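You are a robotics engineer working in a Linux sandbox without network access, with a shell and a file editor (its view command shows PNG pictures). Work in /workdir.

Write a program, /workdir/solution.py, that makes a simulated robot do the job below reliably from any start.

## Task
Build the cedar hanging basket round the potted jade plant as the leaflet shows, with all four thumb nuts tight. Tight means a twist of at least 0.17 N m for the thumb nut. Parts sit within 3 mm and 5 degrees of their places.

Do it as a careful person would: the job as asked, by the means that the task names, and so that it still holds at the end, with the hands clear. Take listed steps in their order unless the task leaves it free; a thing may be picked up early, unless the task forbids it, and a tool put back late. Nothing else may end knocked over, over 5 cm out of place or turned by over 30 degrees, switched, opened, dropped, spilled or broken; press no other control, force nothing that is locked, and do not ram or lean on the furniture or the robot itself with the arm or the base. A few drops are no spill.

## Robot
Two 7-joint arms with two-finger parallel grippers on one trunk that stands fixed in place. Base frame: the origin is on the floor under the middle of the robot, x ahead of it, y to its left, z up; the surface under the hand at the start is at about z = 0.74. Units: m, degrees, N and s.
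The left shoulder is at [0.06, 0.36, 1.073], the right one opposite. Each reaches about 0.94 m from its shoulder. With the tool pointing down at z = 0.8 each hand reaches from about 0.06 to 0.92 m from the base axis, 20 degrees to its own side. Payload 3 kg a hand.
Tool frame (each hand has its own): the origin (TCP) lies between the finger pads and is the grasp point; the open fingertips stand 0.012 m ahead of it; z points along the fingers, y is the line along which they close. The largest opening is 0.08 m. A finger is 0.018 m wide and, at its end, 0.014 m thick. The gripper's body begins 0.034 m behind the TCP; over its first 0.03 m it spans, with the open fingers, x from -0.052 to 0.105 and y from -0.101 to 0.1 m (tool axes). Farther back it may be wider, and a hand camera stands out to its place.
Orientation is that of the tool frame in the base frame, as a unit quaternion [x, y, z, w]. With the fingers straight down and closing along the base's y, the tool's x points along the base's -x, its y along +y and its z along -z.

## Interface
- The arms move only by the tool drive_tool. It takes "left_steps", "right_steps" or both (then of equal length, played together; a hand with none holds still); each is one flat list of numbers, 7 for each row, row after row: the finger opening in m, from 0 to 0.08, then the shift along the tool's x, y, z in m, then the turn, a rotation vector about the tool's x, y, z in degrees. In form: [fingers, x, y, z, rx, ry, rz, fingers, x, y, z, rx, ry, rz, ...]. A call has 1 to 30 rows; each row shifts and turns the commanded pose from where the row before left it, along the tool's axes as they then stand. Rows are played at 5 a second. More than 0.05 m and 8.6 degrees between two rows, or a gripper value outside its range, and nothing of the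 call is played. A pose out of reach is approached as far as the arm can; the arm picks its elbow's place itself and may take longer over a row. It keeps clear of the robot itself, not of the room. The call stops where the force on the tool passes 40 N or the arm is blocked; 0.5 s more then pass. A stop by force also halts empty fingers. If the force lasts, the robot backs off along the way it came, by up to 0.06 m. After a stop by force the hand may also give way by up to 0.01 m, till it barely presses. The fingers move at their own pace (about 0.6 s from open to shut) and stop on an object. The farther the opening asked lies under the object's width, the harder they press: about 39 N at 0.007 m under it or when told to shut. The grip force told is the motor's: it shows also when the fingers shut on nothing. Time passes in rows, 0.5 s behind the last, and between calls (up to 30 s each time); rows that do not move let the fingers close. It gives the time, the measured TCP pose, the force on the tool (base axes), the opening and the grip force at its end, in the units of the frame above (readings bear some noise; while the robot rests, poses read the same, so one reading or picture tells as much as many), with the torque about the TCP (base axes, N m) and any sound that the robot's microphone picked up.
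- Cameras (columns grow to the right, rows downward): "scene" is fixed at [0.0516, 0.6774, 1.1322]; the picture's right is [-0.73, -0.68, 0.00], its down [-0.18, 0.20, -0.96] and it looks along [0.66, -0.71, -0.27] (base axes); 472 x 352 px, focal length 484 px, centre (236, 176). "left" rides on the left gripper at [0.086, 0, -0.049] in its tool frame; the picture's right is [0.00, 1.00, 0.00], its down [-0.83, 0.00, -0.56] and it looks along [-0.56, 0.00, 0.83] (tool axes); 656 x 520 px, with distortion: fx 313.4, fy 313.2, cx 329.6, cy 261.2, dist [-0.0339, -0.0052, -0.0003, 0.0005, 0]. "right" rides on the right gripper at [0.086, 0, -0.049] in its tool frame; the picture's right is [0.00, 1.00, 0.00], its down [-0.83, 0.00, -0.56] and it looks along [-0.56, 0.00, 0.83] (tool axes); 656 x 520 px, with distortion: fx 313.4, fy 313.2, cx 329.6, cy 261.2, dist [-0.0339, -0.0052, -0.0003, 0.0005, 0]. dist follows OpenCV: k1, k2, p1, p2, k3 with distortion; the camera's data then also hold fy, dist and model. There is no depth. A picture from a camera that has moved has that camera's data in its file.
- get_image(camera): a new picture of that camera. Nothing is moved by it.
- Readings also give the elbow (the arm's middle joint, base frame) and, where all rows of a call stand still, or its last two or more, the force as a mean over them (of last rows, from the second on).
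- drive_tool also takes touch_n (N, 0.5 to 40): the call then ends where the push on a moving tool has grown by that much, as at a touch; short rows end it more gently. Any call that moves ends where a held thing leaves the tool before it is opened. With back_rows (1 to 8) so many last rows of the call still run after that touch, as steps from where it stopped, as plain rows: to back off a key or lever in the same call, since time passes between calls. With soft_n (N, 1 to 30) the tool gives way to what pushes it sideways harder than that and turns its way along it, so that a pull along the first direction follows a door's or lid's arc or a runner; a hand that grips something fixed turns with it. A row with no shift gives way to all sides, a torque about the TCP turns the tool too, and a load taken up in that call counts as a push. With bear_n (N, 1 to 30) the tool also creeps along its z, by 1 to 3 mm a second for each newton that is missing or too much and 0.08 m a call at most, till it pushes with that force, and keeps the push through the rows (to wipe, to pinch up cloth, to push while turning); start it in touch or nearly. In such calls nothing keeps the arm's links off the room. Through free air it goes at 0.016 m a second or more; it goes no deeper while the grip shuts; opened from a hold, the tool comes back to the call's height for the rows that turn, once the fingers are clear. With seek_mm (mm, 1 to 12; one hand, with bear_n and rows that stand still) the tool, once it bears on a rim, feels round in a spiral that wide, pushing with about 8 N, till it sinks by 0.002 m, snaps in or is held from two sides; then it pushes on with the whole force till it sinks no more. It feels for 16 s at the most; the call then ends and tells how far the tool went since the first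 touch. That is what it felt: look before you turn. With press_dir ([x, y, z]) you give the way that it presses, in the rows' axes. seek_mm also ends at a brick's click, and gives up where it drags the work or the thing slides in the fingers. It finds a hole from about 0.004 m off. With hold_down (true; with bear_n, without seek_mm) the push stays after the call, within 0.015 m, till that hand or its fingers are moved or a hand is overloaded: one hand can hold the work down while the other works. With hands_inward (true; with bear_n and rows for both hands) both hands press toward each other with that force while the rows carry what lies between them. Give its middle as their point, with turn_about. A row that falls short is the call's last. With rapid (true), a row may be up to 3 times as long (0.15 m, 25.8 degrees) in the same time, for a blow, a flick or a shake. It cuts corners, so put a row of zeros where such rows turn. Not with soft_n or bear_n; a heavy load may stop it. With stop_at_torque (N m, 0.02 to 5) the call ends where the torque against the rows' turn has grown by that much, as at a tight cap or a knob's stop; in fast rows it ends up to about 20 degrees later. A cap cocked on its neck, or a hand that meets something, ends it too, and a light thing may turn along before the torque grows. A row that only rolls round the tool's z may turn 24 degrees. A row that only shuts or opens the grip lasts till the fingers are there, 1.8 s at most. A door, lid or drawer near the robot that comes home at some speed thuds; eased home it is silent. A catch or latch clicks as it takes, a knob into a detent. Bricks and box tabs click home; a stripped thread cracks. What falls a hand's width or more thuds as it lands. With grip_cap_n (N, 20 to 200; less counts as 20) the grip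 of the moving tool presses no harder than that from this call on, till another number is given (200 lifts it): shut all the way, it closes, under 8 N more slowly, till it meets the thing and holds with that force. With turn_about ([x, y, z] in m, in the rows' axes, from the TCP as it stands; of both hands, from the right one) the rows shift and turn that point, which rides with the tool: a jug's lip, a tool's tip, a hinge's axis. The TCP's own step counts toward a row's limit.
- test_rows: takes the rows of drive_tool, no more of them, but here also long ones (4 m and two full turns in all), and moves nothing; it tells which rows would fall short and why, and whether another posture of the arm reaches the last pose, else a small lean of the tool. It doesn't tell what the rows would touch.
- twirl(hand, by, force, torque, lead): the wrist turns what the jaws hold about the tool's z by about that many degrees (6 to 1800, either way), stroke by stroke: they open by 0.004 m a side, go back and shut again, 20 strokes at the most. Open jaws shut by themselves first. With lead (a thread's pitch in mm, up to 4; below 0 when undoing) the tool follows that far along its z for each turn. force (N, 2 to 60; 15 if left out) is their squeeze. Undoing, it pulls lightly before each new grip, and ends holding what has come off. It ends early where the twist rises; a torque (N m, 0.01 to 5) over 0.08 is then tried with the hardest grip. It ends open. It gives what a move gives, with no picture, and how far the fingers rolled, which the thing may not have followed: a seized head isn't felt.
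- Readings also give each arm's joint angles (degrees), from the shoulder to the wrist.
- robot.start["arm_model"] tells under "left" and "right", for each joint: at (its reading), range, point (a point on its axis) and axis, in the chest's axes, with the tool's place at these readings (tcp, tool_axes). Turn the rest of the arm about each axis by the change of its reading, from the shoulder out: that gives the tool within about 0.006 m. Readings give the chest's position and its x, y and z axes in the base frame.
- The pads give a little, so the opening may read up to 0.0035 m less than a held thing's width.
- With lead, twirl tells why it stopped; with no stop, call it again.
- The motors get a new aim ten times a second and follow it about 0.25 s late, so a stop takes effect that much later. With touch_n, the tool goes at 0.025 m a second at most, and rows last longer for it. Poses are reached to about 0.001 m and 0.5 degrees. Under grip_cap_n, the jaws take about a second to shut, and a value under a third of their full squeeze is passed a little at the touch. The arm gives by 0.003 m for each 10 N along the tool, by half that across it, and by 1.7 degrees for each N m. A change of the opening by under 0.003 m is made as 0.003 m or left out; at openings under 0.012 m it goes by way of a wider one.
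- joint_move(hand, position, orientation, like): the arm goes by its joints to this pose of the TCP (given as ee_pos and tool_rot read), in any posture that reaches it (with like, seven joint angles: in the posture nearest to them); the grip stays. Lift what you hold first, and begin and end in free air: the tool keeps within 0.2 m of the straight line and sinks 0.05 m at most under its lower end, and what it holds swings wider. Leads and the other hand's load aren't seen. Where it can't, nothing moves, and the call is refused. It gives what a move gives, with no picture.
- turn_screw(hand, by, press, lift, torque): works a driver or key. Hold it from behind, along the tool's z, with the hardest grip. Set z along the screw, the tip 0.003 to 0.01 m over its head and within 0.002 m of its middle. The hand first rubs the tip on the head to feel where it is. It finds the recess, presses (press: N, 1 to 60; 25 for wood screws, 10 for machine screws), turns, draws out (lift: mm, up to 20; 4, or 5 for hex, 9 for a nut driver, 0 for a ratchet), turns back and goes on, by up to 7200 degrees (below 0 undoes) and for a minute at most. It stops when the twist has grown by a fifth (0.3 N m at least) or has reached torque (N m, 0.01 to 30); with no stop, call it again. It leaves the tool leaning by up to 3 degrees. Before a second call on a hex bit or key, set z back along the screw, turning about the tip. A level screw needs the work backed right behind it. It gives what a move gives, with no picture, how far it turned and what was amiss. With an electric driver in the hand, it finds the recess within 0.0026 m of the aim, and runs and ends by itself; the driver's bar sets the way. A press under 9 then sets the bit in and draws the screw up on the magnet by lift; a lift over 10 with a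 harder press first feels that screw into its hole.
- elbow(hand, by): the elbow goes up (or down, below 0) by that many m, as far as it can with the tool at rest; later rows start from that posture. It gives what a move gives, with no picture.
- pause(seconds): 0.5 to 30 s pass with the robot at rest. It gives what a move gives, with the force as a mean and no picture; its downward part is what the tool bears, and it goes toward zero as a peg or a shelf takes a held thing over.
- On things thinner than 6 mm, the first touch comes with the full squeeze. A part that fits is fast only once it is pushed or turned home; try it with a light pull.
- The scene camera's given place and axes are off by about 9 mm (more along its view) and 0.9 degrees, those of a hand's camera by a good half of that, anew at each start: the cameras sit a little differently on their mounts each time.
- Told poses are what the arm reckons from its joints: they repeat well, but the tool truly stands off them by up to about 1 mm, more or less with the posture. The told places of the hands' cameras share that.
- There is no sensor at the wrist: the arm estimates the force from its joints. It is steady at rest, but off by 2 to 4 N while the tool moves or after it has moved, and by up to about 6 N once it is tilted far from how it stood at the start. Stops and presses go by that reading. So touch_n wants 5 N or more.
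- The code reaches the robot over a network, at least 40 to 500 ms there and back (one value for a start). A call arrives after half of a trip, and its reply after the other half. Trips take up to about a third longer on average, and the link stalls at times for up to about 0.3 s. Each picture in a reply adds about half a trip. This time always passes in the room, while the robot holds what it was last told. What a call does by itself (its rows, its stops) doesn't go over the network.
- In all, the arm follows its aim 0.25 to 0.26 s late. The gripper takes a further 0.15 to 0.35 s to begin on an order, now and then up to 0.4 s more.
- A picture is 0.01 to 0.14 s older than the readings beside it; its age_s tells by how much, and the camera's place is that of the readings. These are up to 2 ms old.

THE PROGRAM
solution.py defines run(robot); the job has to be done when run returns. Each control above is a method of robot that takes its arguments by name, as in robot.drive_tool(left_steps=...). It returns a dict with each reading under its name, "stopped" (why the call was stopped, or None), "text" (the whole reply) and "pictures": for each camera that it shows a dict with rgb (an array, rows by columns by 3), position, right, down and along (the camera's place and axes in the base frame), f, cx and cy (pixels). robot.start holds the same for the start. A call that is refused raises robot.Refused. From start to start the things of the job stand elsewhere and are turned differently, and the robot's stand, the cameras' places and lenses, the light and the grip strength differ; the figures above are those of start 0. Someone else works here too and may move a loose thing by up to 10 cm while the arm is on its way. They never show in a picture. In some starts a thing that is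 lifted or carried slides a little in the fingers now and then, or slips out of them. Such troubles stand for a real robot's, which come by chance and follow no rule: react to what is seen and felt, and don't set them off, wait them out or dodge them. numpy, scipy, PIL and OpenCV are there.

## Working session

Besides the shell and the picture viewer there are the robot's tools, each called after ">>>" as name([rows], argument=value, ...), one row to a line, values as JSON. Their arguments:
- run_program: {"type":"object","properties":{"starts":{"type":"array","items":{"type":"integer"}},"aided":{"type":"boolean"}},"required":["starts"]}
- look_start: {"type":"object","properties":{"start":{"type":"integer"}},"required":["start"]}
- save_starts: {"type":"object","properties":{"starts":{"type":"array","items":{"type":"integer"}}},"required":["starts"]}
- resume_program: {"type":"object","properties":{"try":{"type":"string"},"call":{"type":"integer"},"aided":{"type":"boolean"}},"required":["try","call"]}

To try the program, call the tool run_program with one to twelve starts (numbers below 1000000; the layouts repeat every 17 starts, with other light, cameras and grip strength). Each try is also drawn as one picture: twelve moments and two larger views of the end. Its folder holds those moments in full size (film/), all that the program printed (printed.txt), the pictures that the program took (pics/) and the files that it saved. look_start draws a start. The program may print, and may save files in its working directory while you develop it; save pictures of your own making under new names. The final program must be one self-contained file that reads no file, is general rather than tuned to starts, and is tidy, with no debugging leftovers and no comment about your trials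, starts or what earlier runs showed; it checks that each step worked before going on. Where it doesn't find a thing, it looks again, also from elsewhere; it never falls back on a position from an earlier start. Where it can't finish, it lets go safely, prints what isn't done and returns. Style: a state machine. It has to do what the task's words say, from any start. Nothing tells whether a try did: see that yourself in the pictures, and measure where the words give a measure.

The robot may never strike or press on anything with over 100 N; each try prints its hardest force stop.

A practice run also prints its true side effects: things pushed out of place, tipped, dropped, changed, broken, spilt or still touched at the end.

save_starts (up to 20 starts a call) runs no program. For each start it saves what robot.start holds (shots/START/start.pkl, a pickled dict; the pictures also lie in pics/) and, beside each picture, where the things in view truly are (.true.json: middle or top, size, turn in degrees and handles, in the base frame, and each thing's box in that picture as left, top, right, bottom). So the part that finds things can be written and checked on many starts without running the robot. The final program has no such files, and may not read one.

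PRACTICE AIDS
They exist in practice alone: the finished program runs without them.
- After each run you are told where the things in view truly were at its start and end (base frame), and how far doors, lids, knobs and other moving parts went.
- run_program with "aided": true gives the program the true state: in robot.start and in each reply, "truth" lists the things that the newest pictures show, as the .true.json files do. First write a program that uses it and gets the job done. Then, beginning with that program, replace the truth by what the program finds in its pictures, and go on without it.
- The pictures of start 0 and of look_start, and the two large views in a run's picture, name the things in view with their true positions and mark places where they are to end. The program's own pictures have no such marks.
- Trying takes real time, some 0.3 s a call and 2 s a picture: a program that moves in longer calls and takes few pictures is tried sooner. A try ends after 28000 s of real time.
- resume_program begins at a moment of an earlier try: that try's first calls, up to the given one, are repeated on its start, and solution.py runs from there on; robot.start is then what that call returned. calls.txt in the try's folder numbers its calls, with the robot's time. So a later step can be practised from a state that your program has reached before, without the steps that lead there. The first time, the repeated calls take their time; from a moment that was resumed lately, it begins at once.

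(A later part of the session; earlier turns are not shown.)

```bash
cd /workdir; cat src/18_find.py; cat t_perch.py
```

```text
# ---------------------------------------------------------------- finding things in a set of views

CELL = 0.0025
NEAREST = 0.35                        # nothing is put down nearer to the robot than this
LEAFLET_LEAN = 0.45                   # the leaflet leans back by at least this much for each metre of height
GRID = np.stack(np.meshgrid(np.arange(0.24, 1.06, CELL), np.arange(-0.72, 0.56, CELL), indexing="ij"), -1)


def stencil(shape, axes, heights=(-1, 1), growth=0.0):
    """A grid mask of what a turned shape fills between two heights, round its origin."""
    half = int((np.abs(shape.cloud[:, :2]).max() * 1.5 + growth) / CELL) + 2
    mask = np.zeros((2 * half + 1,) * 2, np.uint8)
    for part in shape.solids:
        points = part.surface() @ axes.T
        points = points[(points[:, 2] >= heights[0]) & (points[:, 2] <= heights[1])]
        if len(points):
            cv2.fillConvexPoly(mask, cv2.convexHull(np.rint(points[:, 1::-1] / CELL + half).astype(np.int32)), 1)
    return grown(mask, growth)


def grown(mask, by):
    size = 2 * int(round(abs(by) / CELL)) + 1
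    operation = cv2.dilate if by > 0 else cv2.erode
    return operation(mask.astype(np.uint8), cv2.getStructuringElement(cv2.MORPH_ELLIPSE, (size, size))) > 0


def footprint(things, growth):
    mask = np.zeros(GRID.shape[:2], np.uint8)
    for thing in things:
        cells = np.rint((thing.cloud[:, :2] - GRID[0, 0]) / CELL).astype(np.int32)
        cv2.fillConvexPoly(mask, cv2.convexHull(cells[:, ::-1].copy()), 1)
    return grown(mask, growth)


def is_new(part, scene):
    """Whether a part is not just one of its kind, or a rail, over again."""
    own = footprint([part], 0)
    scene = scene + [Thing(SLAT, thing.pose @ rail) for thing in scene if thing.shape is FLOOR for rail in RAILS]
    like = [other for other in scene if other.shape is part.shape and abs(other.pose.p[2] - part.pose.p[2]) < 0.015]
    return all((own & footprint([other], 0)).sum() < 0.4 * own.sum() for other in like)


def is_free(shape, pose, scene):
    """Whether a pose keeps a part off the place that the basket takes up."""
    return all(np.abs((thing.pose.inverse() @ pose)(shape.cloud)[:, :2]).max(1).min() > 0.085 for thing in scene if thing.shape is FLOOR)


def lacking(shape, things):
    return KIT[shape] - sum(thing.shape is shape for thing in things)


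def leaf_yaw(offsets, weights):
    """The plant's yaw, from how green it is at some offsets from its trunk: the leaves spread along its y axis."""
    return np.degrees(np.angle((weights * (offsets[..., 0] + 1j * offsets[..., 1]) ** 2).sum())) / 2 - 90


Trial = namedtuple("Trial", "share pose")


class Finder:
    """Lays the views over each other on level planes, and finds the things where they agree."""

    def __init__(self, views, level):
        self.views, self.level = views, level

    def counts(self, height, *names):
        """For each cell of a plane, how many views show each of these materials there."""
        points = np.dstack([GRID[::2, ::2], np.full(GRID[::2, ::2].shape[:2], self.level + height)])
        fine = np.indices(GRID.shape[:2], np.float32)[::-1] / 2
        sums = np.zeros((len(names),) + GRID.shape[:2], np.float32)
        for view in self.views:
            near = np.linalg.norm(points - view.camera.p, axis=2, keepdims=True) < 0.62
            coarse = np.dstack([view.project(points), near]).astype(np.float32)
            pixels = cv2.remap(coarse, *fine, cv2.INTER_LINEAR, borderMode=cv2.BORDER_REPLICATE)
            shown = view.sample("open", pixels) * pixels[..., 2]
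            sums += [shown * view.sample(name, pixels) for name in names]
        return sums

    def evidence(self, height, name):
        """Near one where views see the material and none sees the table."""
        hits, misses = self.counts(height, name, "table")
        return hits / (hits + 3 * misses + 0.7)

    def candidates(self, layers, shape, yaws, least, apart, count):
        """Level poses at which the shape's slices, each given as (map, heights), fit best."""
        best, best_yaw = np.full(GRID.shape[:2], -1.0, np.float32), np.zeros(GRID.shape[:2])
        for yaw in yaws:
            score = 0
            for values, heights in layers:
                inside = stencil(shape, spin("z", yaw), heights)
                border = grown(inside, 0.0075) & ~grown(inside, 0.0025)
                kernel = inside / inside.sum() - 0.6 * border / border.sum()
                score = score + cv2.filter2D(values, -1, kernel.astype(np.float32)) / len(layers)
            best_yaw[score > best] = yaw
            best = np.maximum(best, score)
        poses = []
        while len(poses) < count and best.max() > least:
            cell = np.unravel_index(best.argmax(), best.shape)
            poses.append(flat_pose(*GRID[cell], self.level - shape.low[2], best_yaw[cell]))
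            best[np.linalg.norm(GRID - GRID[cell], axis=2) < apart] = -1
        return poses

    def tried(self, thing, pose, scene, give=ON_TABLE):
        """How well a thing fits from this pose on, and the pose that it comes to."""
        before, thing.pose = thing.pose, pose
        share, count = fit(thing, best_views(thing, self.views), scene, give, (0.008, 0.004, 0.002), riders=thing.slats(scene))
        fitted, thing.pose = thing.pose, before
        return Trial(share if count > 12 else 0.0, fitted)

    def place(self, thing, poses, scene, least):
        """Gives a thing the best pose that fits from these on. False if none does."""
        best = max([self.tried(thing, pose, scene) for pose in poses] + [Trial(0.0, None)], key=lambda trial: trial.share)
        if best.share > least:
            thing.pose = best.pose
        return best.share > least

    def recognise(self, part, scene, least=0.5):
        """Fits a loose part where it is thought to be; if it fits poorly there, in the other ways that it might lie."""
        best = self.tried(part, part.pose, scene, ON_TABLE if abs(part.cloud[:, 2].min() - self.level) < 0.003 else ANYHOW)
        if best.share < 0.88:
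            ways = ways_to_lie(part.shape, part.pose, self.level)
            others = [self.tried(part, pose, scene) for pose in ways if is_free(part.shape, pose, scene)]
            best = max([best] + others, key=lambda trial: trial.share + 0.08 * (trial is best) + 0.04 * (trial.pose.tilt < 1))
        if best.share < 0.75 and part.shape is not NUT:
            leaning = self.tried(part, best.pose, scene, ANYHOW)
            best = leaning if leaning.share > best.share + 0.15 else best
        if best.share > least:
            part.pose = best.pose
        return best.share > least

    def floor(self, floor, scene):
        """Finds the floor, with the slats that are on it, anywhere on the table."""
        slats = [Block("wood", slat.place.p, np.abs(slat.place.R) @ (SLAT.high - SLAT.low)) for slat in floor.slats(scene)]
        top = max([RAIL_TOP] + [slat.middle[2] + SLAT_SIDE / 2 for slat in slats])
        layers = [(self.evidence(top - 0.002, "wood"), (top - 0.012, top + 0.001)),
                  (self.evidence(top - 0.024, "wood"), (top - 0.032, top - 0.012))]
        poses = self.candidates(layers, Shape("stack", FLOOR.solids + slats), np.arange(0, 180, 4.0), 0.1, 0.04, 3)
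        yaw = floor.pose.yaw
        poses = [flat_pose(*pose.p, yaw + wrap(pose.yaw + turn - yaw, 180)) for pose in poses for turn in (0, 90)]
        return self.place(floor, poses, scene, 0.5)

    def plants(self, scene):
        layers = [(self.evidence(z, "green"), (z - 0.012, z + 0.012)) for z in (0.025, 0.055)]
        plant = Thing(PLANT, Pose(UP))
        if self.place(plant, self.candidates(layers, PLANT, [0.0], 0.15, 0.04, 4), scene, 0.5):
            offsets = GRID - plant.pose.p[:2]
            weight = sum(self.evidence(z, "green") ** 4 for z in (0.115, 0.13, 0.145))
            weight *= np.linalg.norm(offsets, axis=2) < 0.06
            plant.pose = Pose(plant.pose.p, spin("z", leaf_yaw(offsets, weight)))
            yield plant

    def hangers(self, scene):
        layers = []
        for z in (0.002, 0.025, 0.05):
            hits, seen = self.counts(z, "wire", "open")
            layers.append((hits / (seen + 1.5), (z - 0.006, z + 0.006)))
        hanger = Thing(HANGER, Pose(UP))
        if self.place(hanger, self.candidates(layers, HANGER, np.arange(0, 90, 2.0), 0.01, 0.02, 5), scene, 0.45):
            turned = [hanger.pose @ flat_pose(0, 0, 0, yaw) for yaw in (0, 90)]
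            loop = np.array([part.a for part in HANGER.solids if part.material == "loop"])
            hanger.pose = max(turned, key=lambda pose: sum(view.at("wire", pose(loop)).sum() for view in self.views))
            yield hanger

    def several(self, shape, evidence, yaws, scene):
        for pose in self.candidates([(evidence, (-1, 1))], shape, yaws, 0.2, 0.012, 6 * KIT[shape]):
            part = Thing(shape, pose)
            if is_new(part, scene) and self.recognise(part, scene, 0.6) and is_new(part, scene):
                yield part

    def slats(self, scene):
        wood = self.evidence(SLAT_SIDE - 0.001, "wood") * ~footprint([t for t in scene if t.shape is FLOOR], 0.004)
        yield from self.several(SLAT, wood, np.arange(0, 180, 2.0), scene)

    def nuts(self, scene):
        yield from self.several(NUT, self.evidence(0.012, "brass"), [0.0], scene)

    def ridges(self, centre, scene, count=8):
        """Poses near a point at which the top of a slat, level or sloping, would best explain wood above all that is known."""
        step, reach, half = 2 * CELL, 40, 20
        corner = np.rint((centre[:2] - GRID[0, 0]) / step).astype(int) - reach - half
        origin = np.r_[GRID[0, 0] + corner * step, self.level + 0.02 - half * step]
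        volume = np.zeros((2 * (reach + half),) * 2 + (2 * half + 24,), np.float32)
        for k in range(half, volume.shape[2] - 8):
            warm, seen = self.counts(origin[2] + k * step - self.level, "warm", "open")
            plane = np.pad(cv2.blur(warm / (seen + 0.5), (3, 3))[::2, ::2], len(volume))
            volume[..., k] = plane[corner[0] + len(volume):, corner[1] + len(volume):][:len(volume), :len(volume)]
        known = np.zeros(volume.shape, bool)
        cells = np.rint((np.vstack([thing.cloud for thing in scene]) - origin) / step).astype(int)
        known[tuple(cells[np.all((cells >= 0) & (cells < volume.shape), 1)].T)] = True
        layers = [np.where(ndimage.binary_dilation(known), 0, volume), -0.4 * volume]
        found = []
        for yaw, slope in product(range(0, 180, 4), range(-48, 49, 6)):
            axes = spin("z", yaw) @ spin("y", slope)
            cells = [(layers[side != 0], half + np.rint(axes @ (along, side, 0) / step).astype(int))
                     for along in np.linspace(-0.092, 0.092, 11) for side in (-0.017, 0, 0.017)]
            score = sum(layer[i:i + 2 * reach, j:j + 2 * reach, k:k + 24] for layer, (i, j, k) in cells)
            top = origin + step * (half + np.array(np.unravel_index(score.argmax(), score.shape)))
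            found.append(Trial(score.max(), Pose(top - SLAT_SIDE / 2 * axes[:, 2], axes)))
        poses = []
        for _, pose in sorted(found, key=lambda trial: -trial.share):
            if len(poses) < count and all(pose.gap(other)[0] > 0.015 or abs(pose.R[:, 0] @ other.R[:, 0]) < 0.975 for other in poses):
                poses.append(pose)
        return poses

    def perches(self, lost, scene):
        """Poses in which a part that is not on the table may have come to rest."""
        if lost.shape is SLAT:
            return [pose @ rolled(roll) for pose in self.ridges(lost.pose.p, scene) for roll in range(-30, 121, 30)]
        if lost.shape is NUT:
            return [pose.raised(z) for z in (BOARD_TOP, SLAT_SIDE, RAIL_TOP, STACK_TOP - SLAT_SIDE, STACK_TOP, STACK_TOP + 0.009)
                    for pose in self.candidates([(self.evidence(z + 0.012, "brass"), (-1, 1))], NUT, [0.0], 0.3, 0.012, 5)]
        seat = scene[0].pose @ SEATS[lost.shape][0]
        return [Pose(at_height(place, seat.p[2]) + shift, seat.R) for place in (seat.p, lost.pose.p)
                for shift in product((0, -0.012, 0.012), (0, -0.012, 0.012), (0.003, 0.013))]

    def perched(self, lost, scene):
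        """A lost part that lies or leans on something, if the views show one."""
        trials = [Trial(0.0, pose) for pose in self.perches(lost, scene)]
        for keep in (6, 3, 1):
            trials = [self.tried(Thing(lost.shape, pose), pose, scene, ANYHOW) for _, pose in trials]
            trials = sorted((trial for trial in trials if is_new(Thing(lost.shape, trial.pose), scene)), key=lambda trial: -trial.share)[:keep]
        return [Thing(lost.shape, pose) for share, pose in trials if share > 0.55 and pose(lost.shape.cloud)[:, 2].min() > self.level - 0.004]

    def kit(self, known):
        """All parts that the views show. Those known from before are first looked for where they were."""
        floor = next((thing for thing in known if thing.shape is FLOOR), Thing(FLOOR, Pose(UP)))
        if not (known and self.place(floor, [floor.pose], known, 0.5) or self.floor(floor, known)):
            return []
        things = [floor] + [thing for thing in known if thing.base is floor]
        for part in known:
            if part.loose and self.recognise(part, known) and is_new(part, things):
                things.append(part)
        for shape, search in ((PLANT, self.plants), (HANGER, self.hangers), (SLAT, self.slats), (NUT, self.nuts)):
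            for part in islice(search(things), lacking(shape, things)):
                things.append(part)
        for part in known:
            if part not in things and lacking(part.shape, things):
                things += self.perched(part, things)
        return things

    def surroundings(self, things):
        """The cells of the table that are free for the job, and points on the walls of all that is not part of it."""
        table, white, seen = self.counts(0.0, "table", "white", "open")
        own = footprint(things, 0.008)
        leaflet = grown(grown(grown((white > 0.45 * seen + 0.2) & ~own, -0.0075), 0.0575), -0.05)
        other = grown(grown((table < 0.25 * seen + 0.3) & ~own & ~grown(leaflet, 0.03), -0.015), 0.015)
        for z in (0.1, 0.15, 0.2, 0.25):
            green, seen = self.counts(z, "green", "open")
            leaves = (green > 0.75 * seen) & (seen > 2.5) & ~footprint([t for t in things if t.shape is PLANT], 0.05)
            other |= grown(grown(leaves, -0.005), 0.005)
        points = []
        for mask, lean in ((leaflet, LEAFLET_LEAN), (other, 0.0)):
            wall = GRID[::3, ::3][(mask & ~grown(mask, -0.0075) & (GRID[..., 0] > NEAREST))[::3, ::3]]
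            points += [np.c_[wall + (lean * z, 0), np.full(len(wall), self.level + z)] for z in np.arange(0.005, 0.28, 0.01)]
        return ~leaflet & ~other & (GRID[..., 0] > NEAREST), np.vstack(points)
from dev import *
import time
NAMES = {"floor": "basket floor", "slat": "cedar slat", "plant": "potted jade plant", "hanger": "basket hanger", "nut": "thumb nut"}
d="runs/"+sys.argv[1]; a=int(sys.argv[2]); V=load_run(d,range(a,a+18))
for v in V: v.held=[]
W=V[0].world; fl=next(t for t in W if t.shape is FLOOR)
T={}
for v in V:
    for t in v.truth or []: T[(t["name"],tuple(t["centre"]))]=t
F=Finder(V,fl.pose.p[2])
_t=F.tried
def tried(thing,pose,scene,give=ON_TABLE):
    r=_t(thing,pose,scene,give)
    if give is ANYHOW and "-v" in sys.argv: print("   ",thing.shape.name,pose.p,"%.0f %.0f"%(pose.yaw,pose.tilt),"->",r.pose.p,"%.0f %.0f  %.2f"%(r.pose.yaw,r.pose.tilt,r.share))
    return r
F.tried=tried
t0=time.time(); things=F.kit(W); print("time %.1f"%(time.time()-t0), {s.name:lacking(s,things) for s in KIT if lacking(s,things)})
for x in things:
    c=[t for t in T.values() if t["name"]==NAMES[x.shape.name]]
    t=min(c,key=lambda t:np.linalg.norm(x.middle-t["centre"])) if c else None
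    if x not in W or x.loose and x.cloud[:,2].min()>F.level+0.004: print(x.shape.name,x.pose.p,"%.0f %.0f"%(x.pose.yaw,x.pose.tilt),t and (np.round(1000*(x.middle-t["centre"])),t["yaw"],t["tilt"]))
new=[x for x in things if x not in W]
if new: mont([overlay(new[-1],v,things) for v in best_views(new[-1],V,4)],4,"v/m.png")
```

```bash
cd /workdir; cat src/10_core.py src/12_shapes.py | head -400
```

```text
import math
from collections import namedtuple
from enum import Enum
from functools import lru_cache
from itertools import islice, product

import cv2
import numpy as np
from scipy import ndimage
from scipy.optimize import least_squares
from scipy.sparse.csgraph import dijkstra
from scipy.spatial.transform import Rotation

HANDS = ("left", "right")
UP = np.array([0.0, 0.0, 1.0])
DOWN = np.diag([-1.0, 1.0, -1.0])     # tool axes: fingers down, camera on the robot's side
OPEN = 0.08


# ---------------------------------------------------------------- poses

def spin(axis, degrees):
    """Rotation matrix about the x, y or z axis."""
    c, s = np.cos(np.radians(degrees)), np.sin(np.radians(degrees))
    i, j = {"x": (1, 2), "y": (2, 0), "z": (0, 1)}[axis]
    R = np.eye(3)
    R[i, i], R[i, j], R[j, i], R[j, j] = c, -s, s, c
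    return R


def rotation(vector):
    return cv2.Rodrigues(np.asarray(vector, float).reshape(3, 1))[0]


def rotvec(R):
    return Rotation.from_matrix(R).as_rotvec()


def wrap(degrees, period=360.0):
    return (degrees + period / 2) % period - period / 2


def bearing(v):
    return float(np.degrees(np.arctan2(v[1], v[0])))


def heading(degrees):
    return spin("z", degrees)[:, 0]


def unit(v):
    return v / np.sqrt((v * v).sum(-1, keepdims=True) + 1e-24)


def cross(a, b):
    return np.array([a[1] * b[2] - a[2] * b[1], a[2] * b[0] - a[0] * b[2], a[0] * b[1] - a[1] * b[0]])


def at_height(p, z):
    return np.array([p[0], p[1], z])


def tool_axes(yaw, pitch=0.0, roll=0.0):
    """Fingers down, the camera on the side opposite to `yaw`; a positive pitch raises the camera."""
    return spin("z", yaw) @ spin("x", roll) @ spin("y", pitch) @ DOWN


class Pose:
    """A rigid frame: origin p and axes R."""

    def __init__(self, p, R=None):
        self.p = np.array(p, float)
        self.R = np.eye(3) if R is None else np.array(R, float)

    def __matmul__(self, other):
        return Pose(self.p + self.R @ other.p, self.R @ other.R)

    def __call__(self, points):
        return np.asarray(points) @ self.R.T + self.p

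    def inverse(self):
        return Pose(-self.R.T @ self.p, self.R.T)

    def shifted(self, shift):
        return Pose(self.p + shift, self.R)

    def raised(self, dz):
        return self.shifted(dz * UP)

    def nudged(self, twist):
        """Shifted and turned about its own origin, both along the outer axes."""
        return Pose(self.p + twist[:3], rotation(twist[3:]) @ self.R)

    def twist_to(self, other):
        return np.r_[other.p - self.p, rotvec(other.R @ self.R.T)]

    def gap(self, other):
        twist = self.twist_to(other)
        return np.linalg.norm(twist[:3]), np.degrees(np.linalg.norm(twist[3:]))

    @property
    def yaw(self):
        return bearing(self.R[:, 0])

    @property
    def tilt(self):
        return float(np.degrees(np.arccos(np.clip(self.R[2, 2], -1, 1))))


def rolled(degrees):
    return Pose(np.zeros(3), spin("x", degrees))


def flat_pose(x, y, z, yaw):
    return Pose([x, y, z], spin("z", yaw))


# ---------------------------------------------------------------- the things of the job

SLAT_SIDE = 0.02
ROD_OFFSET = 0.08                     # the rods stand at plus or minus this, both ways, from the floor's middle
ROD_TOP = 0.107
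BOARD_TOP = 0.012
RAIL_TOP = 0.032
STACK_TOP = RAIL_TOP + 3 * SLAT_SIDE
EYE_THICKNESS = 0.003
NUT_HEIGHT = 0.016
CORNERS = ROD_OFFSET * np.array([[1.0, 1, 0], [-1, 1, 0], [-1, -1, 0], [1, -1, 0]])

# For each material: the map in which it stands out, and by how much at least (grey levels; below 0 if darker).
CONTRASTS = {"wood": ("warm", 14), "brass": ("gold", 18), "pot": ("lush", 6), "steel": ("blue", 22),
             "iron": ("red", -10), "hole": ("red", -22), "soil": ("lush", -6)}


def box_surface(low, high, spacing=0.005):
    lines = [np.linspace(a, b, max(2, int(np.ceil((b - a) / spacing)) + 1)) for a, b in zip(low, high)]
    points = np.stack(np.meshgrid(*lines, indexing="ij"), -1).reshape(-1, 3)
    return points[((points == np.array(low)) | (points == np.array(high))).any(1)]


def circle(axis, count):
    """Unit vectors all round an axis."""
    first = unit(np.cross(axis, np.eye(3)[np.argmin(np.abs(axis))]))
    angles = np.linspace(0, 2 * np.pi, count, endpoint=False)[:, None]
    return np.cos(angles) * first + np.sin(angles) * np.cross(axis, first)


def middles(length, spacing):
    count = max(2, int(round(length / spacing)))
    return (np.arange(count)[:, None] + 0.5) / count


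class Block:
    """A box along the axes of its thing."""

    def __init__(self, material, middle, size):
        self.material, self.middle, self.half = material, np.array(middle, float), np.array(size, float) / 2
        points, along, faces = [], [], []
        for i, a, b in np.ndindex(3, 2, 2):
            normals = np.eye(3)[[(i + 1) % 3, (i + 2) % 3]] * [[2 * a - 1], [2 * b - 1]]
            steps = (2 * middles(2 * self.half[i], 0.007) - 1) * np.eye(3)[i]
            points.append(self.middle + (normals.sum(0) + steps) * self.half)
            along += [np.eye(3)[i]] * len(steps)
            faces += [normals] * len(steps)
        self.points, self.along, self.faces = np.vstack(points), np.array(along), np.array(faces)

    def surface(self):
        return box_surface(self.middle - self.half, self.middle + self.half, 0.007)

    def outline(self, eye):
        """Points on the outline as seen from `eye`, the way it runs there, and the way outward."""
        facing = np.einsum("nfi,ni->nf", self.faces, eye - self.points) > 0
        edge = facing[:, 0] != facing[:, 1]
        return self.points[edge], self.along[edge], self.faces[edge].sum(1)

    def depth(self, eye, rays):
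        ends = (self.middle - eye + self.half * [[[-1]], [[1]]]) / rays
        enter, leave = ends.min(0).max(1), ends.max(0).min(1)
        return np.where((enter < leave) & (enter > 0), enter, np.inf)


class Bar:
    """A cylinder or cone from a to b. Seen at a slope under `gloss`, its ends mirror the room and don't count as part of it."""

    def __init__(self, material, a, b, radius, end_radius=None, gloss=0.0):
        self.material, self.a, self.b, self.radius, self.gloss = material, np.array(a, float), np.array(b, float), radius, gloss
        self.length = np.linalg.norm(self.b - self.a)
        self.axis = (self.b - self.a) / self.length
        self.flare = 0.0 if end_radius is None else (end_radius - radius) / self.length
        self.round = circle(self.axis, int(np.clip(radius / 0.0005, 8, 48)))

    def skin(self, along, outward):
        return self.a + along * self.axis + (self.radius + self.flare * along) * outward

    def surface(self):
        along = np.linspace(0, self.length, int(self.length / 0.007) + 2)
        lids = [self.a + end * self.axis + share * (self.radius + self.flare * end) * self.round[::3]
                for end in (0, self.length) for share in np.arange(0, self.radius - 0.004, 0.008) / self.radius]
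        return np.vstack([self.skin(s, self.round) for s in along] + lids)

    def outline(self, eye):
        height = (eye - self.a) @ self.axis
        across = eye - self.a - height * self.axis
        limit = self.radius + self.flare * height
        parts = [(np.empty((0, 3)),) * 3]
        if abs(limit) < np.linalg.norm(across):
            cosine = limit / np.linalg.norm(across)
            along = middles(self.length, min(0.007, self.length / 5)) * self.length
            for sine in np.sqrt(1 - cosine ** 2) * np.array([-1, 1]):
                outward = cosine * unit(across) + sine * np.cross(self.axis, unit(across)) + 0 * along
                parts.append((self.skin(along, outward), self.axis + self.flare * outward, outward))
        if self.radius > 0.0025:
            for end, way in ((0.0, -1), (self.length, 1)):
                outward = self.round[(self.round @ across > limit) != (way * (height - end) > self.gloss * np.linalg.norm(across))]
                parts.append((self.skin(end, outward), np.cross(self.axis, outward), outward + way * self.axis))
        return [np.vstack(column) for column in zip(*parts)]

    def depth(self, eye, rays):
        offset = eye - self.a
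        start, rate = offset @ self.axis, rays @ self.axis + 1e-12
        near, far = np.sort((np.array([[0], [self.length]]) - start) / rate, 0)
        radius = self.radius + self.flare * start
        a = 1 - rate ** 2 * (1 + self.flare ** 2)
        b = rays @ offset - rate * (start + self.flare * radius)
        c = offset @ offset - start ** 2 - radius ** 2
        best = np.full(len(rays), np.inf)
        entry = (-b - np.sqrt(np.maximum(b * b - a * c, 0))) / np.where(np.abs(a) < 1e-9, 1e-9, a) + 1e-5
        for t in (np.clip(entry, near, far), near):
            best = np.where((a * t * t + 2 * b * t + c < 0) & (t > 0), t, best)
        return best


class Hole:
    """The mouth of a bore in a flat face."""
    material = "hole"

    def __init__(self, middle, normal, radius):
        self.middle, self.normal, self.radius = np.array(middle, float), np.array(normal, float), radius
        self.round = circle(self.normal, 16)

    def shown(self, eye):
        return np.full(len(self.round), unit(eye - self.middle) @ self.normal > 0.2)

    def outline(self, eye):
        outward = self.round[self.shown(eye)]
        return self.middle + self.radius * outward, np.cross(self.normal, outward), outward


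class Brim(Hole):
    """The inner edge of the pot's rim; its near part stands out against the soil."""
    material = "soil"

    def __init__(self, middle, radius):
        super().__init__(middle, UP, radius)
        self.round = circle(UP, 72)

    def shown(self, eye):
        return self.round @ unit(at_height(eye, 0)) > 0.85


def hoop(material, middle, axis, radius, thickness, count):
    points = np.array(middle) + radius * circle(np.array(axis, float), count)
    return [Bar(material, a, b, thickness / 2) for a, b in zip(points, np.roll(points, 1, 0))]


class Shape:
    """The form of a kind of thing, in its own frame."""

    def __init__(self, name, solids, holes=()):
        self.name, self.solids = name, solids
        self.marks = [part for part in solids if part.material in CONTRASTS] + list(holes)
        self.cloud = np.vstack([part.surface() for part in solids])
        self.low, self.high = self.cloud.min(0), self.cloud.max(0)
        self.middle = (self.low + self.high) / 2
        self.radius = np.linalg.norm(self.cloud - self.middle, axis=1).max()
        self.tall = self.high[2] - self.low[2] > 0.05


def floor_shape():
    solids = [Block(material, (0, y, (low + high) / 2), (0.199, 0.024, high - low)) for y in np.linspace(-0.08, 0.08, 6)
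              for material, low, high in (("shade", 0, BOARD_TOP - 0.0005), ("wood", BOARD_TOP - 0.0005, BOARD_TOP))]
    solids += [Block("wood", (x, 0, RAIL_TOP - SLAT_SIDE / 2), (SLAT_SIDE, 0.2, SLAT_SIDE)) for x in (-0.08, 0.08)]
    solids += hoop("ring", (0, 0, BOARD_TOP + 0.004), UP, 0.045, 0.008, 10)
    for corner in CORNERS:
        solids += [Bar("shank", corner + RAIL_TOP * UP, corner + 0.093 * UP, 0.003),
                   Bar("steel", corner + 0.093 * UP, corner + 0.102 * UP, 0.0031),
                   Bar("steel", corner + 0.102 * UP, corner + ROD_TOP * UP, 0.0031, 0.0022)]
    return Shape("floor", solids)


def hanger_shape():
    solids = [Bar("wood", 0.172 * UP, 0.208 * UP, 0.013)] + hoop("loop", 0.2245 * UP, (0, 1, 0), 0.0165, 0.004, 10)
    for corner in CORNERS:
        bends = [r * unit(corner) + z * UP for r, z in ((0.102, 0.003), (0.075, 0.003), (0.066, 0.05), (0.007, 0.172))]
        solids += [Bar("iron", corner, corner + EYE_THICKNESS * UP, 0.0105), Bar("tab", bends[0], bends[1], 0.003)]
        solids += [Bar("iron", a, b, 0.0018) for a, b in zip(bends[1:], bends[2:])]
    return Shape("hanger", solids)


FLOOR = floor_shape()
HANGER = hanger_shape()
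SLAT = Shape("slat", [Block("wood", (0, 0, 0), (0.2, SLAT_SIDE, SLAT_SIDE))],
             [Hole((x, 0, z * SLAT_SIDE / 2), z * UP, 0.00375) for x in (-ROD_OFFSET, ROD_OFFSET) for z in (-1, 1)])
NUT = Shape("nut", [Bar("brass", -0.008 * UP, -0.003 * UP, 0.0079), Bar("brass", -0.003 * UP, 0.0063 * UP, 0.0126),
                    Bar("brass", 0.0063 * UP, 0.008 * UP, 0.0126, 0.0116, 0.27), Bar("mirror", 0.008 * UP, 0.00802 * UP, 0.0116)],
            [Hole(z * NUT_HEIGHT / 2 * UP, z * UP, 0.0032) for z in (-1, 1)])
PLANT = Shape("plant", [Bar("tub", 0 * UP, 0.0857 * UP, 0.0355, 0.046), Bar("pot", 0.0857 * UP, 0.0915 * UP, 0.0497),
                        Bar("trunk", 0.092 * UP, 0.14 * UP, 0.008)]
              + [Block("leaves", (0, y, 0.125), (0.036, 0.032, 0.062)) for y in (-0.028, 0.028)], [Brim(0.0915 * UP, 0.0466)])
RAILS = [flat_pose(side * ROD_OFFSET, 0, RAIL_TOP - SLAT_SIDE / 2, 90) for side in (-1, 1)]
KIT = {FLOOR: 1, SLAT: 6, PLANT: 1, HANGER: 1, NUT: 4}
NUT_TILTS = (67, 90)                  # a nut on its side lies at one of these


def lying(shape, axes, place, level):
    """The pose of a shape that has these axes and touches the table."""
    return Pose(at_height(place, level - (shape.cloud @ axes[2]).min()), axes)


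def ways_to_lie(shape, pose, level):
    """The poses in which a part may have come to lie near a pose."""
    turn = spin("z", pose.yaw)
    ways = [(np.eye(3), 0.0)]
    if shape is SLAT:
        ways = product((np.eye(3), spin("x", 90)), np.arange(-0.096, 0.1, 0.012))
    if shape is NUT:
        ways += [(spin("y", 180), 0.0)] + [(spin("z", yaw) @ spin("y", tilt), 0.0) for tilt in NUT_TILTS for yaw in range(0, 360, 30)]
    return [lying(shape, turn @ axes, pose.p + along * turn[:, 0], level) for axes, along in ways]


class Thing:
    """A part of the kit. It rides on its base: the floor once it is built in, an arm while it is held."""

    def __init__(self, shape, pose, base=None):
        self.shape, self.base = shape, base
        self.pose = pose

    @property
    def pose(self):
        return self.base.pose @ self.place if self.base else self.place

    @pose.setter
    def pose(self, pose):
        self.place = self.base.pose.inverse() @ pose if self.base else pose

    def rest_on(self, base):
        pose, self.base = self.pose, base
        self.pose = pose

    def slats(self, scene):
        """The slats that ride on it."""
        return [other for other in scene if other.base is self and other.shape is SLAT]

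    @property
    def loose(self):
        return self.base is None and self.shape is not FLOOR

    @property
    def upright(self):
        return self.pose.tilt < 30

    @property
    def middle(self):
        return self.pose(self.shape.middle)

    @property
    def cloud(self):
        return self.pose(self.shape.cloud)
```

```bash
cd /workdir; cat src/20_arm.py src/x_drop.py src/x_log.py mk.sh res.sh lg.sh
```

```text
# ---------------------------------------------------------------- arms

class Trouble(Exception):
    """A step did not work; the state machine looks again and retries."""


class Surprise(Trouble):
    """A part lies otherwise than was thought; it has been measured, and the step is planned anew."""


Posture = namedtuple("Posture", "spare elbow bend roll wrist")
ELBOW_BACK = 0.05                     # the elbows stay out of the space behind the robot, which no camera shows


class Chain:
    """Reach and wrist range of one arm, from the model that the robot tells; the other hand rests at `neighbour`."""

    def __init__(self, model, chest, neighbour):
        self.neighbour = neighbour
        points = chest(np.array(model["point"], float))
        axes = unit(np.array(model["axis"], float)) @ chest.R.T
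        tool = chest @ Pose(model["tcp"], np.array(model["tool_axes"], float).T)
        self.shoulder = points[1]
        self.upper = np.linalg.norm(points[3] - points[1])
        self.fore = np.linalg.norm(points[5] - points[3])
        self.kink = np.arccos(abs(axes[4] @ unit(points[5] - points[3])))
        wrist = tool.inverse()(points[5])
        self.length, self.crank = -wrist[2], np.linalg.norm(wrist[:2])
        self.sense = np.sign(axes[6] @ tool.R[:, 2])
        self.zero = model["at"][6] + self.sense * bearing(wrist)
        self.bend_range, self.roll_range = np.array(model["range"][5:], float)

    def reach_to(self, wrist):
        """With the elbow up: the distance to the wrist, how far ahead the elbow is, and the forearm's direction."""
        x, y, z = wrist - self.shoulder
        out, span = math.hypot(x, y), math.hypot(x, y, z)
        dip = math.acos(min((span ** 2 + self.fore ** 2 - self.upper ** 2) / (2 * span * self.fore), 1))
        slope = math.atan2(z, out) - dip - self.kink
        return span, out - self.fore * math.cos(slope + self.kink), np.array([x, y, out * math.tan(slope)]) * math.cos(slope) / out

    def posture(self, pose):
        """Spare reach, how far ahead the elbow is, the last two joints' angles, and the wrist's frame."""
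        z = pose.R[:, 2]
        flange = pose.p - self.length * z
        ahead = unit(cross(z, cross(UP, flange - self.shoulder)))
        aside, forearm = cross(z, ahead), self.reach_to(flange - self.crank * ahead)[2]
        outward = unit(max(forearm @ ahead + 0.15, 0.2) * ahead + (forearm @ aside) * aside)     # a sideways lean swings the wrist round
        wrist = flange - self.crank * outward
        span, elbow, forearm = self.reach_to(wrist)
        hinge = cross(z, outward) * np.sign(self.shoulder[1])
        back = unit(forearm @ hinge * hinge - forearm)
        middle = self.roll_range.mean()
        return Posture(spare=min(self.upper + self.fore - span, span - 0.2), elbow=elbow,
                       bend=np.degrees(np.arctan2(forearm @ outward, forearm @ z)),
                       roll=middle + wrap(self.zero - self.sense * bearing(-outward @ pose.R) - middle),
                       wrist=Pose(wrist, np.stack([back, cross(hinge, back), hinge], 1)))

    def reaches(self, pose, spare=0.012, play=12.0):
        posture = self.posture(pose)
        return (min(posture.spare, posture.elbow + ELBOW_BACK) >= spare and posture.bend >= self.bend_range[0] + play
                and self.roll_range[0] + play <= posture.roll <= self.roll_range[1] - play
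                and all(np.hypot(*(p - self.neighbour)[:2]) > 0.26 + spare for p in (pose.p, posture.wrist.p)))

    def within(self, pose, spare=0.008):
        """The pose itself, or drawn toward the shoulder if it lies too far out."""
        inward = at_height(self.shoulder - pose.p, 0)
        for _ in range(4 * (inward @ inward > 0.25)):
            lack = spare - self.posture(pose).spare
            if lack <= 0:
                break
            pose = pose.shifted((lack + 0.001) * unit(inward))
        return pose

    def path(self, a, b, step=0.04, turn=8.0):
        """Poses from a to b: as straight as the reach allows, and turning the way round that the wrist allows."""
        swing = b.R @ a.R.T
        yaw = np.degrees(np.arctan2(swing[1, 0] - swing[0, 1], swing[0, 0] + swing[1, 1]))
        wanted = (wrap(bearing(b.p - self.shoulder) - bearing(a.p - self.shoulder))
                  - self.sense * (self.posture(b).roll - self.posture(a).roll))
        if a.gap(b)[1] > 20:
            yaw = wanted + wrap(yaw - wanted)
        lean = rotvec(spin("z", -yaw) @ swing)
        angle = np.hypot(yaw, np.degrees(np.linalg.norm(lean)))
        n = int(max(1, np.ceil(np.linalg.norm(b.p - a.p) / step), np.ceil(angle / turn)))
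        way = [Pose(a.p + (b.p - a.p) * t, spin("z", yaw * t) @ rotation(lean * t) @ a.R) for t in np.arange(1, n) / n]
        poses = [a]
        for pose in [self.within(pose) for pose in way] + [b]:
            last, parts = poses[-1], int(np.linalg.norm(pose.p - poses[-1].p) / (step + 0.005)) + 1
            poses += [last.nudged(last.twist_to(pose) * (i + 1) / parts) for i in range(parts)]
        return poses[1:]


class Arm:
    """One arm: its readings, its commanded pose, its gripper and its camera."""

    def __init__(self, robot, name):
        self.robot, self.name = robot, name
        self.side = 1.0 if name == "left" else -1.0
        start = robot.start
        chest = Pose(start["chest position"], np.array(start["chest axes"], float).T)
        self.parking = Pose([0.54, 0.5 * self.side, 1.14], DOWN)
        self.chain = Chain(start["arm_model"][name], chest, self.parking.p * (1, -1, 1))
        self.read(start)
        self.aim = self.pose
        self.opening = min(self.width, OPEN)
        self.lens = Lens(start["pictures"][name], self.pose)
        self.load = None

    def read(self, reply):
        own = self.name + "_"
        self.pose = Pose(reply[own + "ee_pos"], Rotation.from_quat(reply[own + "tool_rot"]).as_matrix())
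        self.force = np.array(reply[own + "contact_force"], float)
        self.torque = np.array(reply[own + "torque"], float)
        self.width = reply[own + "grip_width"]
        self.elbow = np.array(reply[own + "elbow"], float)
        self.stopped = reply["stopped"]

    def play(self, script, **options):
        """Plays a row for each pose or new opening of the fingers. Returns False if the robot stopped on the way."""
        for first in range(0, len(script), 30):
            rows, last = [], self.aim
            for entry in script[first:first + 30]:
                pose, self.opening = (entry, self.opening) if isinstance(entry, Pose) else (last, entry)
                step = last.inverse() @ pose
                shift, turn = np.round(step.p, 4), np.round(np.degrees(rotvec(step.R)), 2)
                rows += [self.opening, *shift, *turn]
                last = last @ Pose(shift, rotation(np.radians(turn)))
            self.read(self.robot.drive_tool(**{self.name + "_steps": [float(v) for v in rows]}, **options))
            self.aim = self.pose if self.stopped else last
            if self.stopped:
                return False
        return True

    def move(self, *goals, step=0.04, turn=8.0, rest=0, **options):
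        """Moves straight from goal to goal, with a still row at each corner and `rest` of them at the end."""
        poses, last = [], self.aim
        for goal in goals:
            if last.gap(goal)[0] > 1e-4 or last.gap(goal)[1] > 0.02:
                poses += poses[-1:] + self.chain.path(last, goal, step, turn)
            last = goal
        return self.play(poses + [last] * rest, **options)

    def go(self, *goals, **options):
        """Moves through free air and comes to rest."""
        if not self.move(*goals, rest=3, **options):
            raise Trouble("the %s hand was stopped: %s" % (self.name, self.stopped))
        self.aim = self.pose
        if self.pose.gap(goals[-1])[0] > 0.012:
            raise Trouble("the %s hand fell short" % self.name)

    def raise_elbow(self):
        """The elbow wanders sideways as the arm moves about; this sets it upright again."""
        shoulder = self.chain.shoulder
        outward = heading(bearing(self.chain.posture(self.pose).wrist.p - shoulder) + 90 * self.side)
        if not -0.02 < (self.elbow - shoulder) @ outward < 0.05:
            self.read(self.robot.elbow(hand=self.name, by=0.2))

    def jaws(self, opening):
        self.play([opening] * 2)

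    def look(self):
        picture = self.robot.get_image(camera=self.name)["pictures"][self.name]
        view = View(picture, self.pose, self.width, self.lens)
        self.pose = view.tool
        return view


# development only: forces drops, skips the tightening
_RNG = []; _DUE = [None]
DROP_P = {"slat": 0.35, "nut": 0.45, "plant": 0.5, "hanger": 0.5}
_take = Hands.take
def _take2(self, move):
    if not _RNG: _RNG.append(np.random.default_rng(int(1e4 * abs(self.world.things[3].pose.p[0])) + _CALLS[0]))
    _DUE[0] = None; _take(self, move)
    if _RNG[0].random() < DROP_P[move.thing.shape.name]:
        _DUE[0] = _CLOCK[0] + _RNG[0].uniform(1.5, 12.5)
Hands.take = _take2
_getattr = _Counted.__getattr__
def _getattr2(self, name):
    call = _getattr(self, name)
    if name != "drive_tool": return call
    def drive(**k):
        key = next(x for x in k if x.endswith("_steps")); arm = next(a for a in _JOB[0].arms if key.startswith(a.name))
        rows = np.array(k[key]).reshape(-1, 7)
        if not (_DUE[0] and arm.load): return call(**k)
        i = max(0, int((_DUE[0] - _CLOCK[0]) / 0.2))
        if i >= len(rows) or rows[:, 0].max() > 0: return call(**k)
        _DUE[0] = None; rows = rows[:i + 3]; rows[i:, 0] = arm.width + 0.006
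        call(**{key: [float(v) for v in rows.ravel()]})
        r = dict(call(**{key: [0.0] * 14})); r["stopped"] = "FORCED drop"
        return r
    return drive
_Counted.__getattr__ = _getattr2
Hands.tighten = lambda self, nut: self.world.tight.append(nut)
MOST_SEARCHES = 2


import pickle, time, builtins, os, copy, traceback
_LOG = open("log.txt", "w")
_CLOCK = [0.0]; _CALLS = [0]; _JOB = []; _TRUTH = [None]
def log(*a):
    _LOG.write("%7.1f " % _CLOCK[0] + " ".join(str(x) for x in a) + "\n"); _LOG.flush()
np.set_printoptions(precision=4, suppress=True, linewidth=200)
_read, _fit, _locate, _watch = Arm.read, fit, Hands.locate, Hands.watch
_COUNT = [0]
_NAMES = {"floor": "basket floor", "slat": "cedar slat", "plant": "potted jade plant", "hanger": "basket hanger", "nut": "thumb nut"}
def _look2(self):
    r = self.robot.get_image(camera=self.name)
    v = View(r["pictures"][self.name], self.pose, self.width, self.lens)
    _COUNT[0] += 1; v.number = _COUNT[0]; _TRUTH[0] = r.get("truth")
    pic = dict(r["pictures"][self.name]); pic["rgb"] = cv2.imencode(".png", pic["rgb"], [cv2.IMWRITE_PNG_COMPRESSION, 1])[1]
    l = self.lens; told = self.pose; self.pose = v.tool
    W = _JOB[0].world if _JOB else None
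    world = [(t.shape.name, t.pose.p, t.pose.R) for t in W.things] if W else []
    held = [i for i, t in enumerate(W.things) if t is self.load] if W else []
    pickle.dump(dict(hand=self.name, picture=pic, p=told.p, R=told.R, width=self.width, truth=r.get("truth"), clock=_CLOCK[0], world=world, held=held,
                     lens=(l.mount.p, l.mount.R, l.told_axes, l.balance)), open("v%03d.pkl" % _COUNT[0], "wb"))
    log("  look", _COUNT[0], self.name)
    return v
def _read2(self, reply):
    _read(self, reply); _CLOCK[0] = reply["clock"]
    extra = {k: v for k, v in reply.items() if not k.startswith(("left", "right", "chest")) and k not in ("stops so far", "text", "pictures", "truth", "clock", "stopped", "arm_model", "scene")}
    log("    .", _CALLS[0], self.name[0], self.pose.p, "yaw %.1f tilt %.1f" % (wrap(self.pose.yaw + 180), 180 - self.pose.tilt), "F", self.force, "Tz %.2f" % self.torque[2], "w", self.width, "g%.0f" % reply[self.name + "_gripper_force"],
        "q", np.round(reply[self.name + '_joint angles']).astype(int), "el %.2f" % ((self.elbow - self.chain.shoulder) @ heading(bearing(self.chain.posture(self.pose).wrist.p - self.chain.shoulder) + 90)), "STOP " + str(self.stopped) if self.stopped else "", extra or "",
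        {k: v for k, v in reply.items() if "short" in k} or "")
def truth_of(thing):
    T = [t for t in (_TRUTH[0] or []) if t["name"] == _NAMES[thing.shape.name]]
    if not T: return ""
    t = min(T, key=lambda t: np.linalg.norm(thing.middle - t["centre"]))
    return "ERR %s yaw %.1f tilt %.1f/%s" % (np.round(1000 * (thing.middle - t["centre"]), 1), wrap(thing.pose.yaw - t["yaw"], 180), thing.pose.tilt, t["tilt"])
_QUIET = [False]
def fit(thing, views, *a, **k):
    before = thing.pose; r = _fit(thing, views, *a, **k)
    if not _QUIET[0]:
        t = before.twist_to(thing.pose)
        log("      fit", thing.shape.name, "held" if k.get("frame") else [v.number for v in views], "%.2f/%d" % r, "by", np.round(1000 * t[:3], 1), np.round(np.degrees(t[3:]), 1), truth_of(thing))
    return r
Arm.look, Arm.read = _look2, _read2
def _traced(cls, name, show=lambda *a, **k: "", after=None):
    old = getattr(cls, name)
    def new(self, *a, **k):
        log(name.upper(), show(*a, **k)); r = old(self, *a, **k)
        if after: log("  ->", name, after(r))
        return r
    setattr(cls, name, new)
def _say(m): return "%s %s %s %s yaw %.0f -> %s yaw %.0f open %.3f" % (m.arm.name, m.grip.use.name, m.thing.shape.name, m.thing.pose.p, m.thing.pose.yaw, m.goal.p, m.goal.yaw, m.grip.opening)
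for _n in ("perform", "build_in", "start_nut"): _traced(Hands, _n, _say)
_traced(Hands, "line_up", after=lambda r: np.round(1000 * r, 2))
_traced(Hands, "tighten", lambda nut: nut.pose.p)
_traced(Hands, "put_away")
_SHAPES = {s.name: s for s in KIT}
def _dump(job, state):
    W = job.world
    if not W or any(a.load for a in job.arms): return
    pickle.dump(dict(state=state, level=W.level, free=np.packbits(W.free), fixed=W.fixed.astype(np.float32), goal=W.goal and (W.goal.p, W.goal.R), troubles=job.troubles,
                     things=[(t.shape.name, t.place.p, t.place.R, t.base is not None, t in W.tight) for t in W.things],
                     arms=[(a.pose.p, a.pose.R, a.opening, a.lens.mount.p, a.lens.mount.R, a.lens.told_axes, a.lens.balance) for a in job.arms], start=job.start),
                open("s%04d.pkl" % _CALLS[0], "wb"))
def _stated(name):
    old = getattr(Job, name)
    def new(self):
        log("STATE", name, "call", _CALLS[0]); _dump(self, name.upper()); _QUIET[0] = name == "survey"; t = time.process_time()
        try: return old(self)
        except (Trouble, self.robot.Refused) as e:
            log("TROUBLE", e, "|", " ".join("%s:%d" % (f.name, f.lineno) for f in traceback.extract_tb(e.__traceback__)[1:] if f.name != "new")); raise
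        finally:
            if name == "survey" and self.world:
                for x in self.world.things: log("      ", x.shape.name, x.pose.p, "%.0f %.0f" % (x.pose.yaw, x.pose.tilt), "built" if x.base else "")
    setattr(Job, name, new)
for _s in State:
    if _s is not State.DONE: _stated(_s.name.lower())
class _Counted:
    def __init__(self, robot): self._r = robot
    def __getattr__(self, name):
        x = getattr(self._r, name)
        if name in ("start", "Refused"): return x
        def call(*a, **k):
            _CALLS[0] += 1
            return x(*a, **k)
        return call
def restore(robot, path):
    d = pickle.load(open(path, "rb")); now = robot.start
    class R:
        start = d["start"]
    job = Job(R); job.robot = robot; job.start = d["start"]; job.troubles = d["troubles"]
    for a, (p, R_, o, mp, mR, ta, b) in zip(job.arms, d["arms"]):
        a.robot = robot; a.aim = a.pose = Pose(p, R_); a.opening = a.width = o; a.lens.mount = Pose(mp, mR); a.lens.told_axes = ta; a.lens.balance = b
    things = [Thing(_SHAPES[n], Pose(p, R_)) for n, p, R_, _, _ in d["things"]]
    W = job.world = World(job.arms, d["level"], things, np.unpackbits(d["free"])[:GRID[..., 0].size].reshape(GRID.shape[:2]) > 0, d["fixed"].astype(float))
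    for t, x in zip(things, d["things"]):
        t.base = W.floor if x[3] else None
        if x[4]: W.tight.append(t)
    W.goal = d["goal"] and Pose(*d["goal"]); job.hands = Hands(W)
    return job, State[d["state"]]
RESUME = None; EXPERIMENT = None
def run(robot):
    robot = _Counted(robot)
    if RESUME:
        job, state = restore(robot, RESUME); _CALLS[0] = int(RESUME[-8:-4])
    else:
        job, state = Job(robot), State.SURVEY
        job.start = {k: v for k, v in robot.start.items() if k not in ("truth", "pictures")}
        job.start["pictures"] = {h: {k: v for k, v in robot.start["pictures"][h].items() if k != "rgb"} for h in HANDS}
    _JOB.append(job)
    try: EXPERIMENT(job, state) if EXPERIMENT else job.run(state)
    finally: log("END cpu %.0f" % time.process_time())
#!/bin/bash
# usage: mk.sh [extra files]   dev build with logging
cd /workdir; cat src/[0-9]*.py src/x_log.py "$@" > solution.py; python3 -m py_compile solution.py
#!/bin/bash
# res.sh RUN CALL [extra files]: build for resuming
f=$(ls /workdir/runs/$1*/s$(printf %04d $2).pkl); echo "RESUME = \"$f\"" > /tmp/x_res.py; shift; shift; ./mk.sh /tmp/x_res.py "$@"; echo $f
#!/bin/bash
# lg.sh RUN [from-time to-time] [-v]: condensed log
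d=$(ls -d runs/$1 runs/$1* 2>/dev/null | head -1); a=${2:-0}; b=${3:-99999}
if [ "$4" == "-v" ]; then awk -v a=$a -v b=$b '$1>=a && $1<=b' $d/log.txt | cut -c1-210; 
elif [ "$4" == "-f" ]; then awk -v a=$a -v b=$b '$1>=a && $1<=b' $d/log.txt | awk '!($2=="." && $0 !~ /STOP/) && $2!="look"' | sed 's/  */ /g' | cut -c1-210;
else awk -v a=$a -v b=$b '$1>=a && $1<=b' $d/log.txt | grep -E "TROUBLE|PERFORM|BUILD_IN|START_NUT|TIGHTEN|STOP|END|STATE (survey|recover|check)|-> line" | sed 's/  */ /g' | cut -c1-230; fi
```

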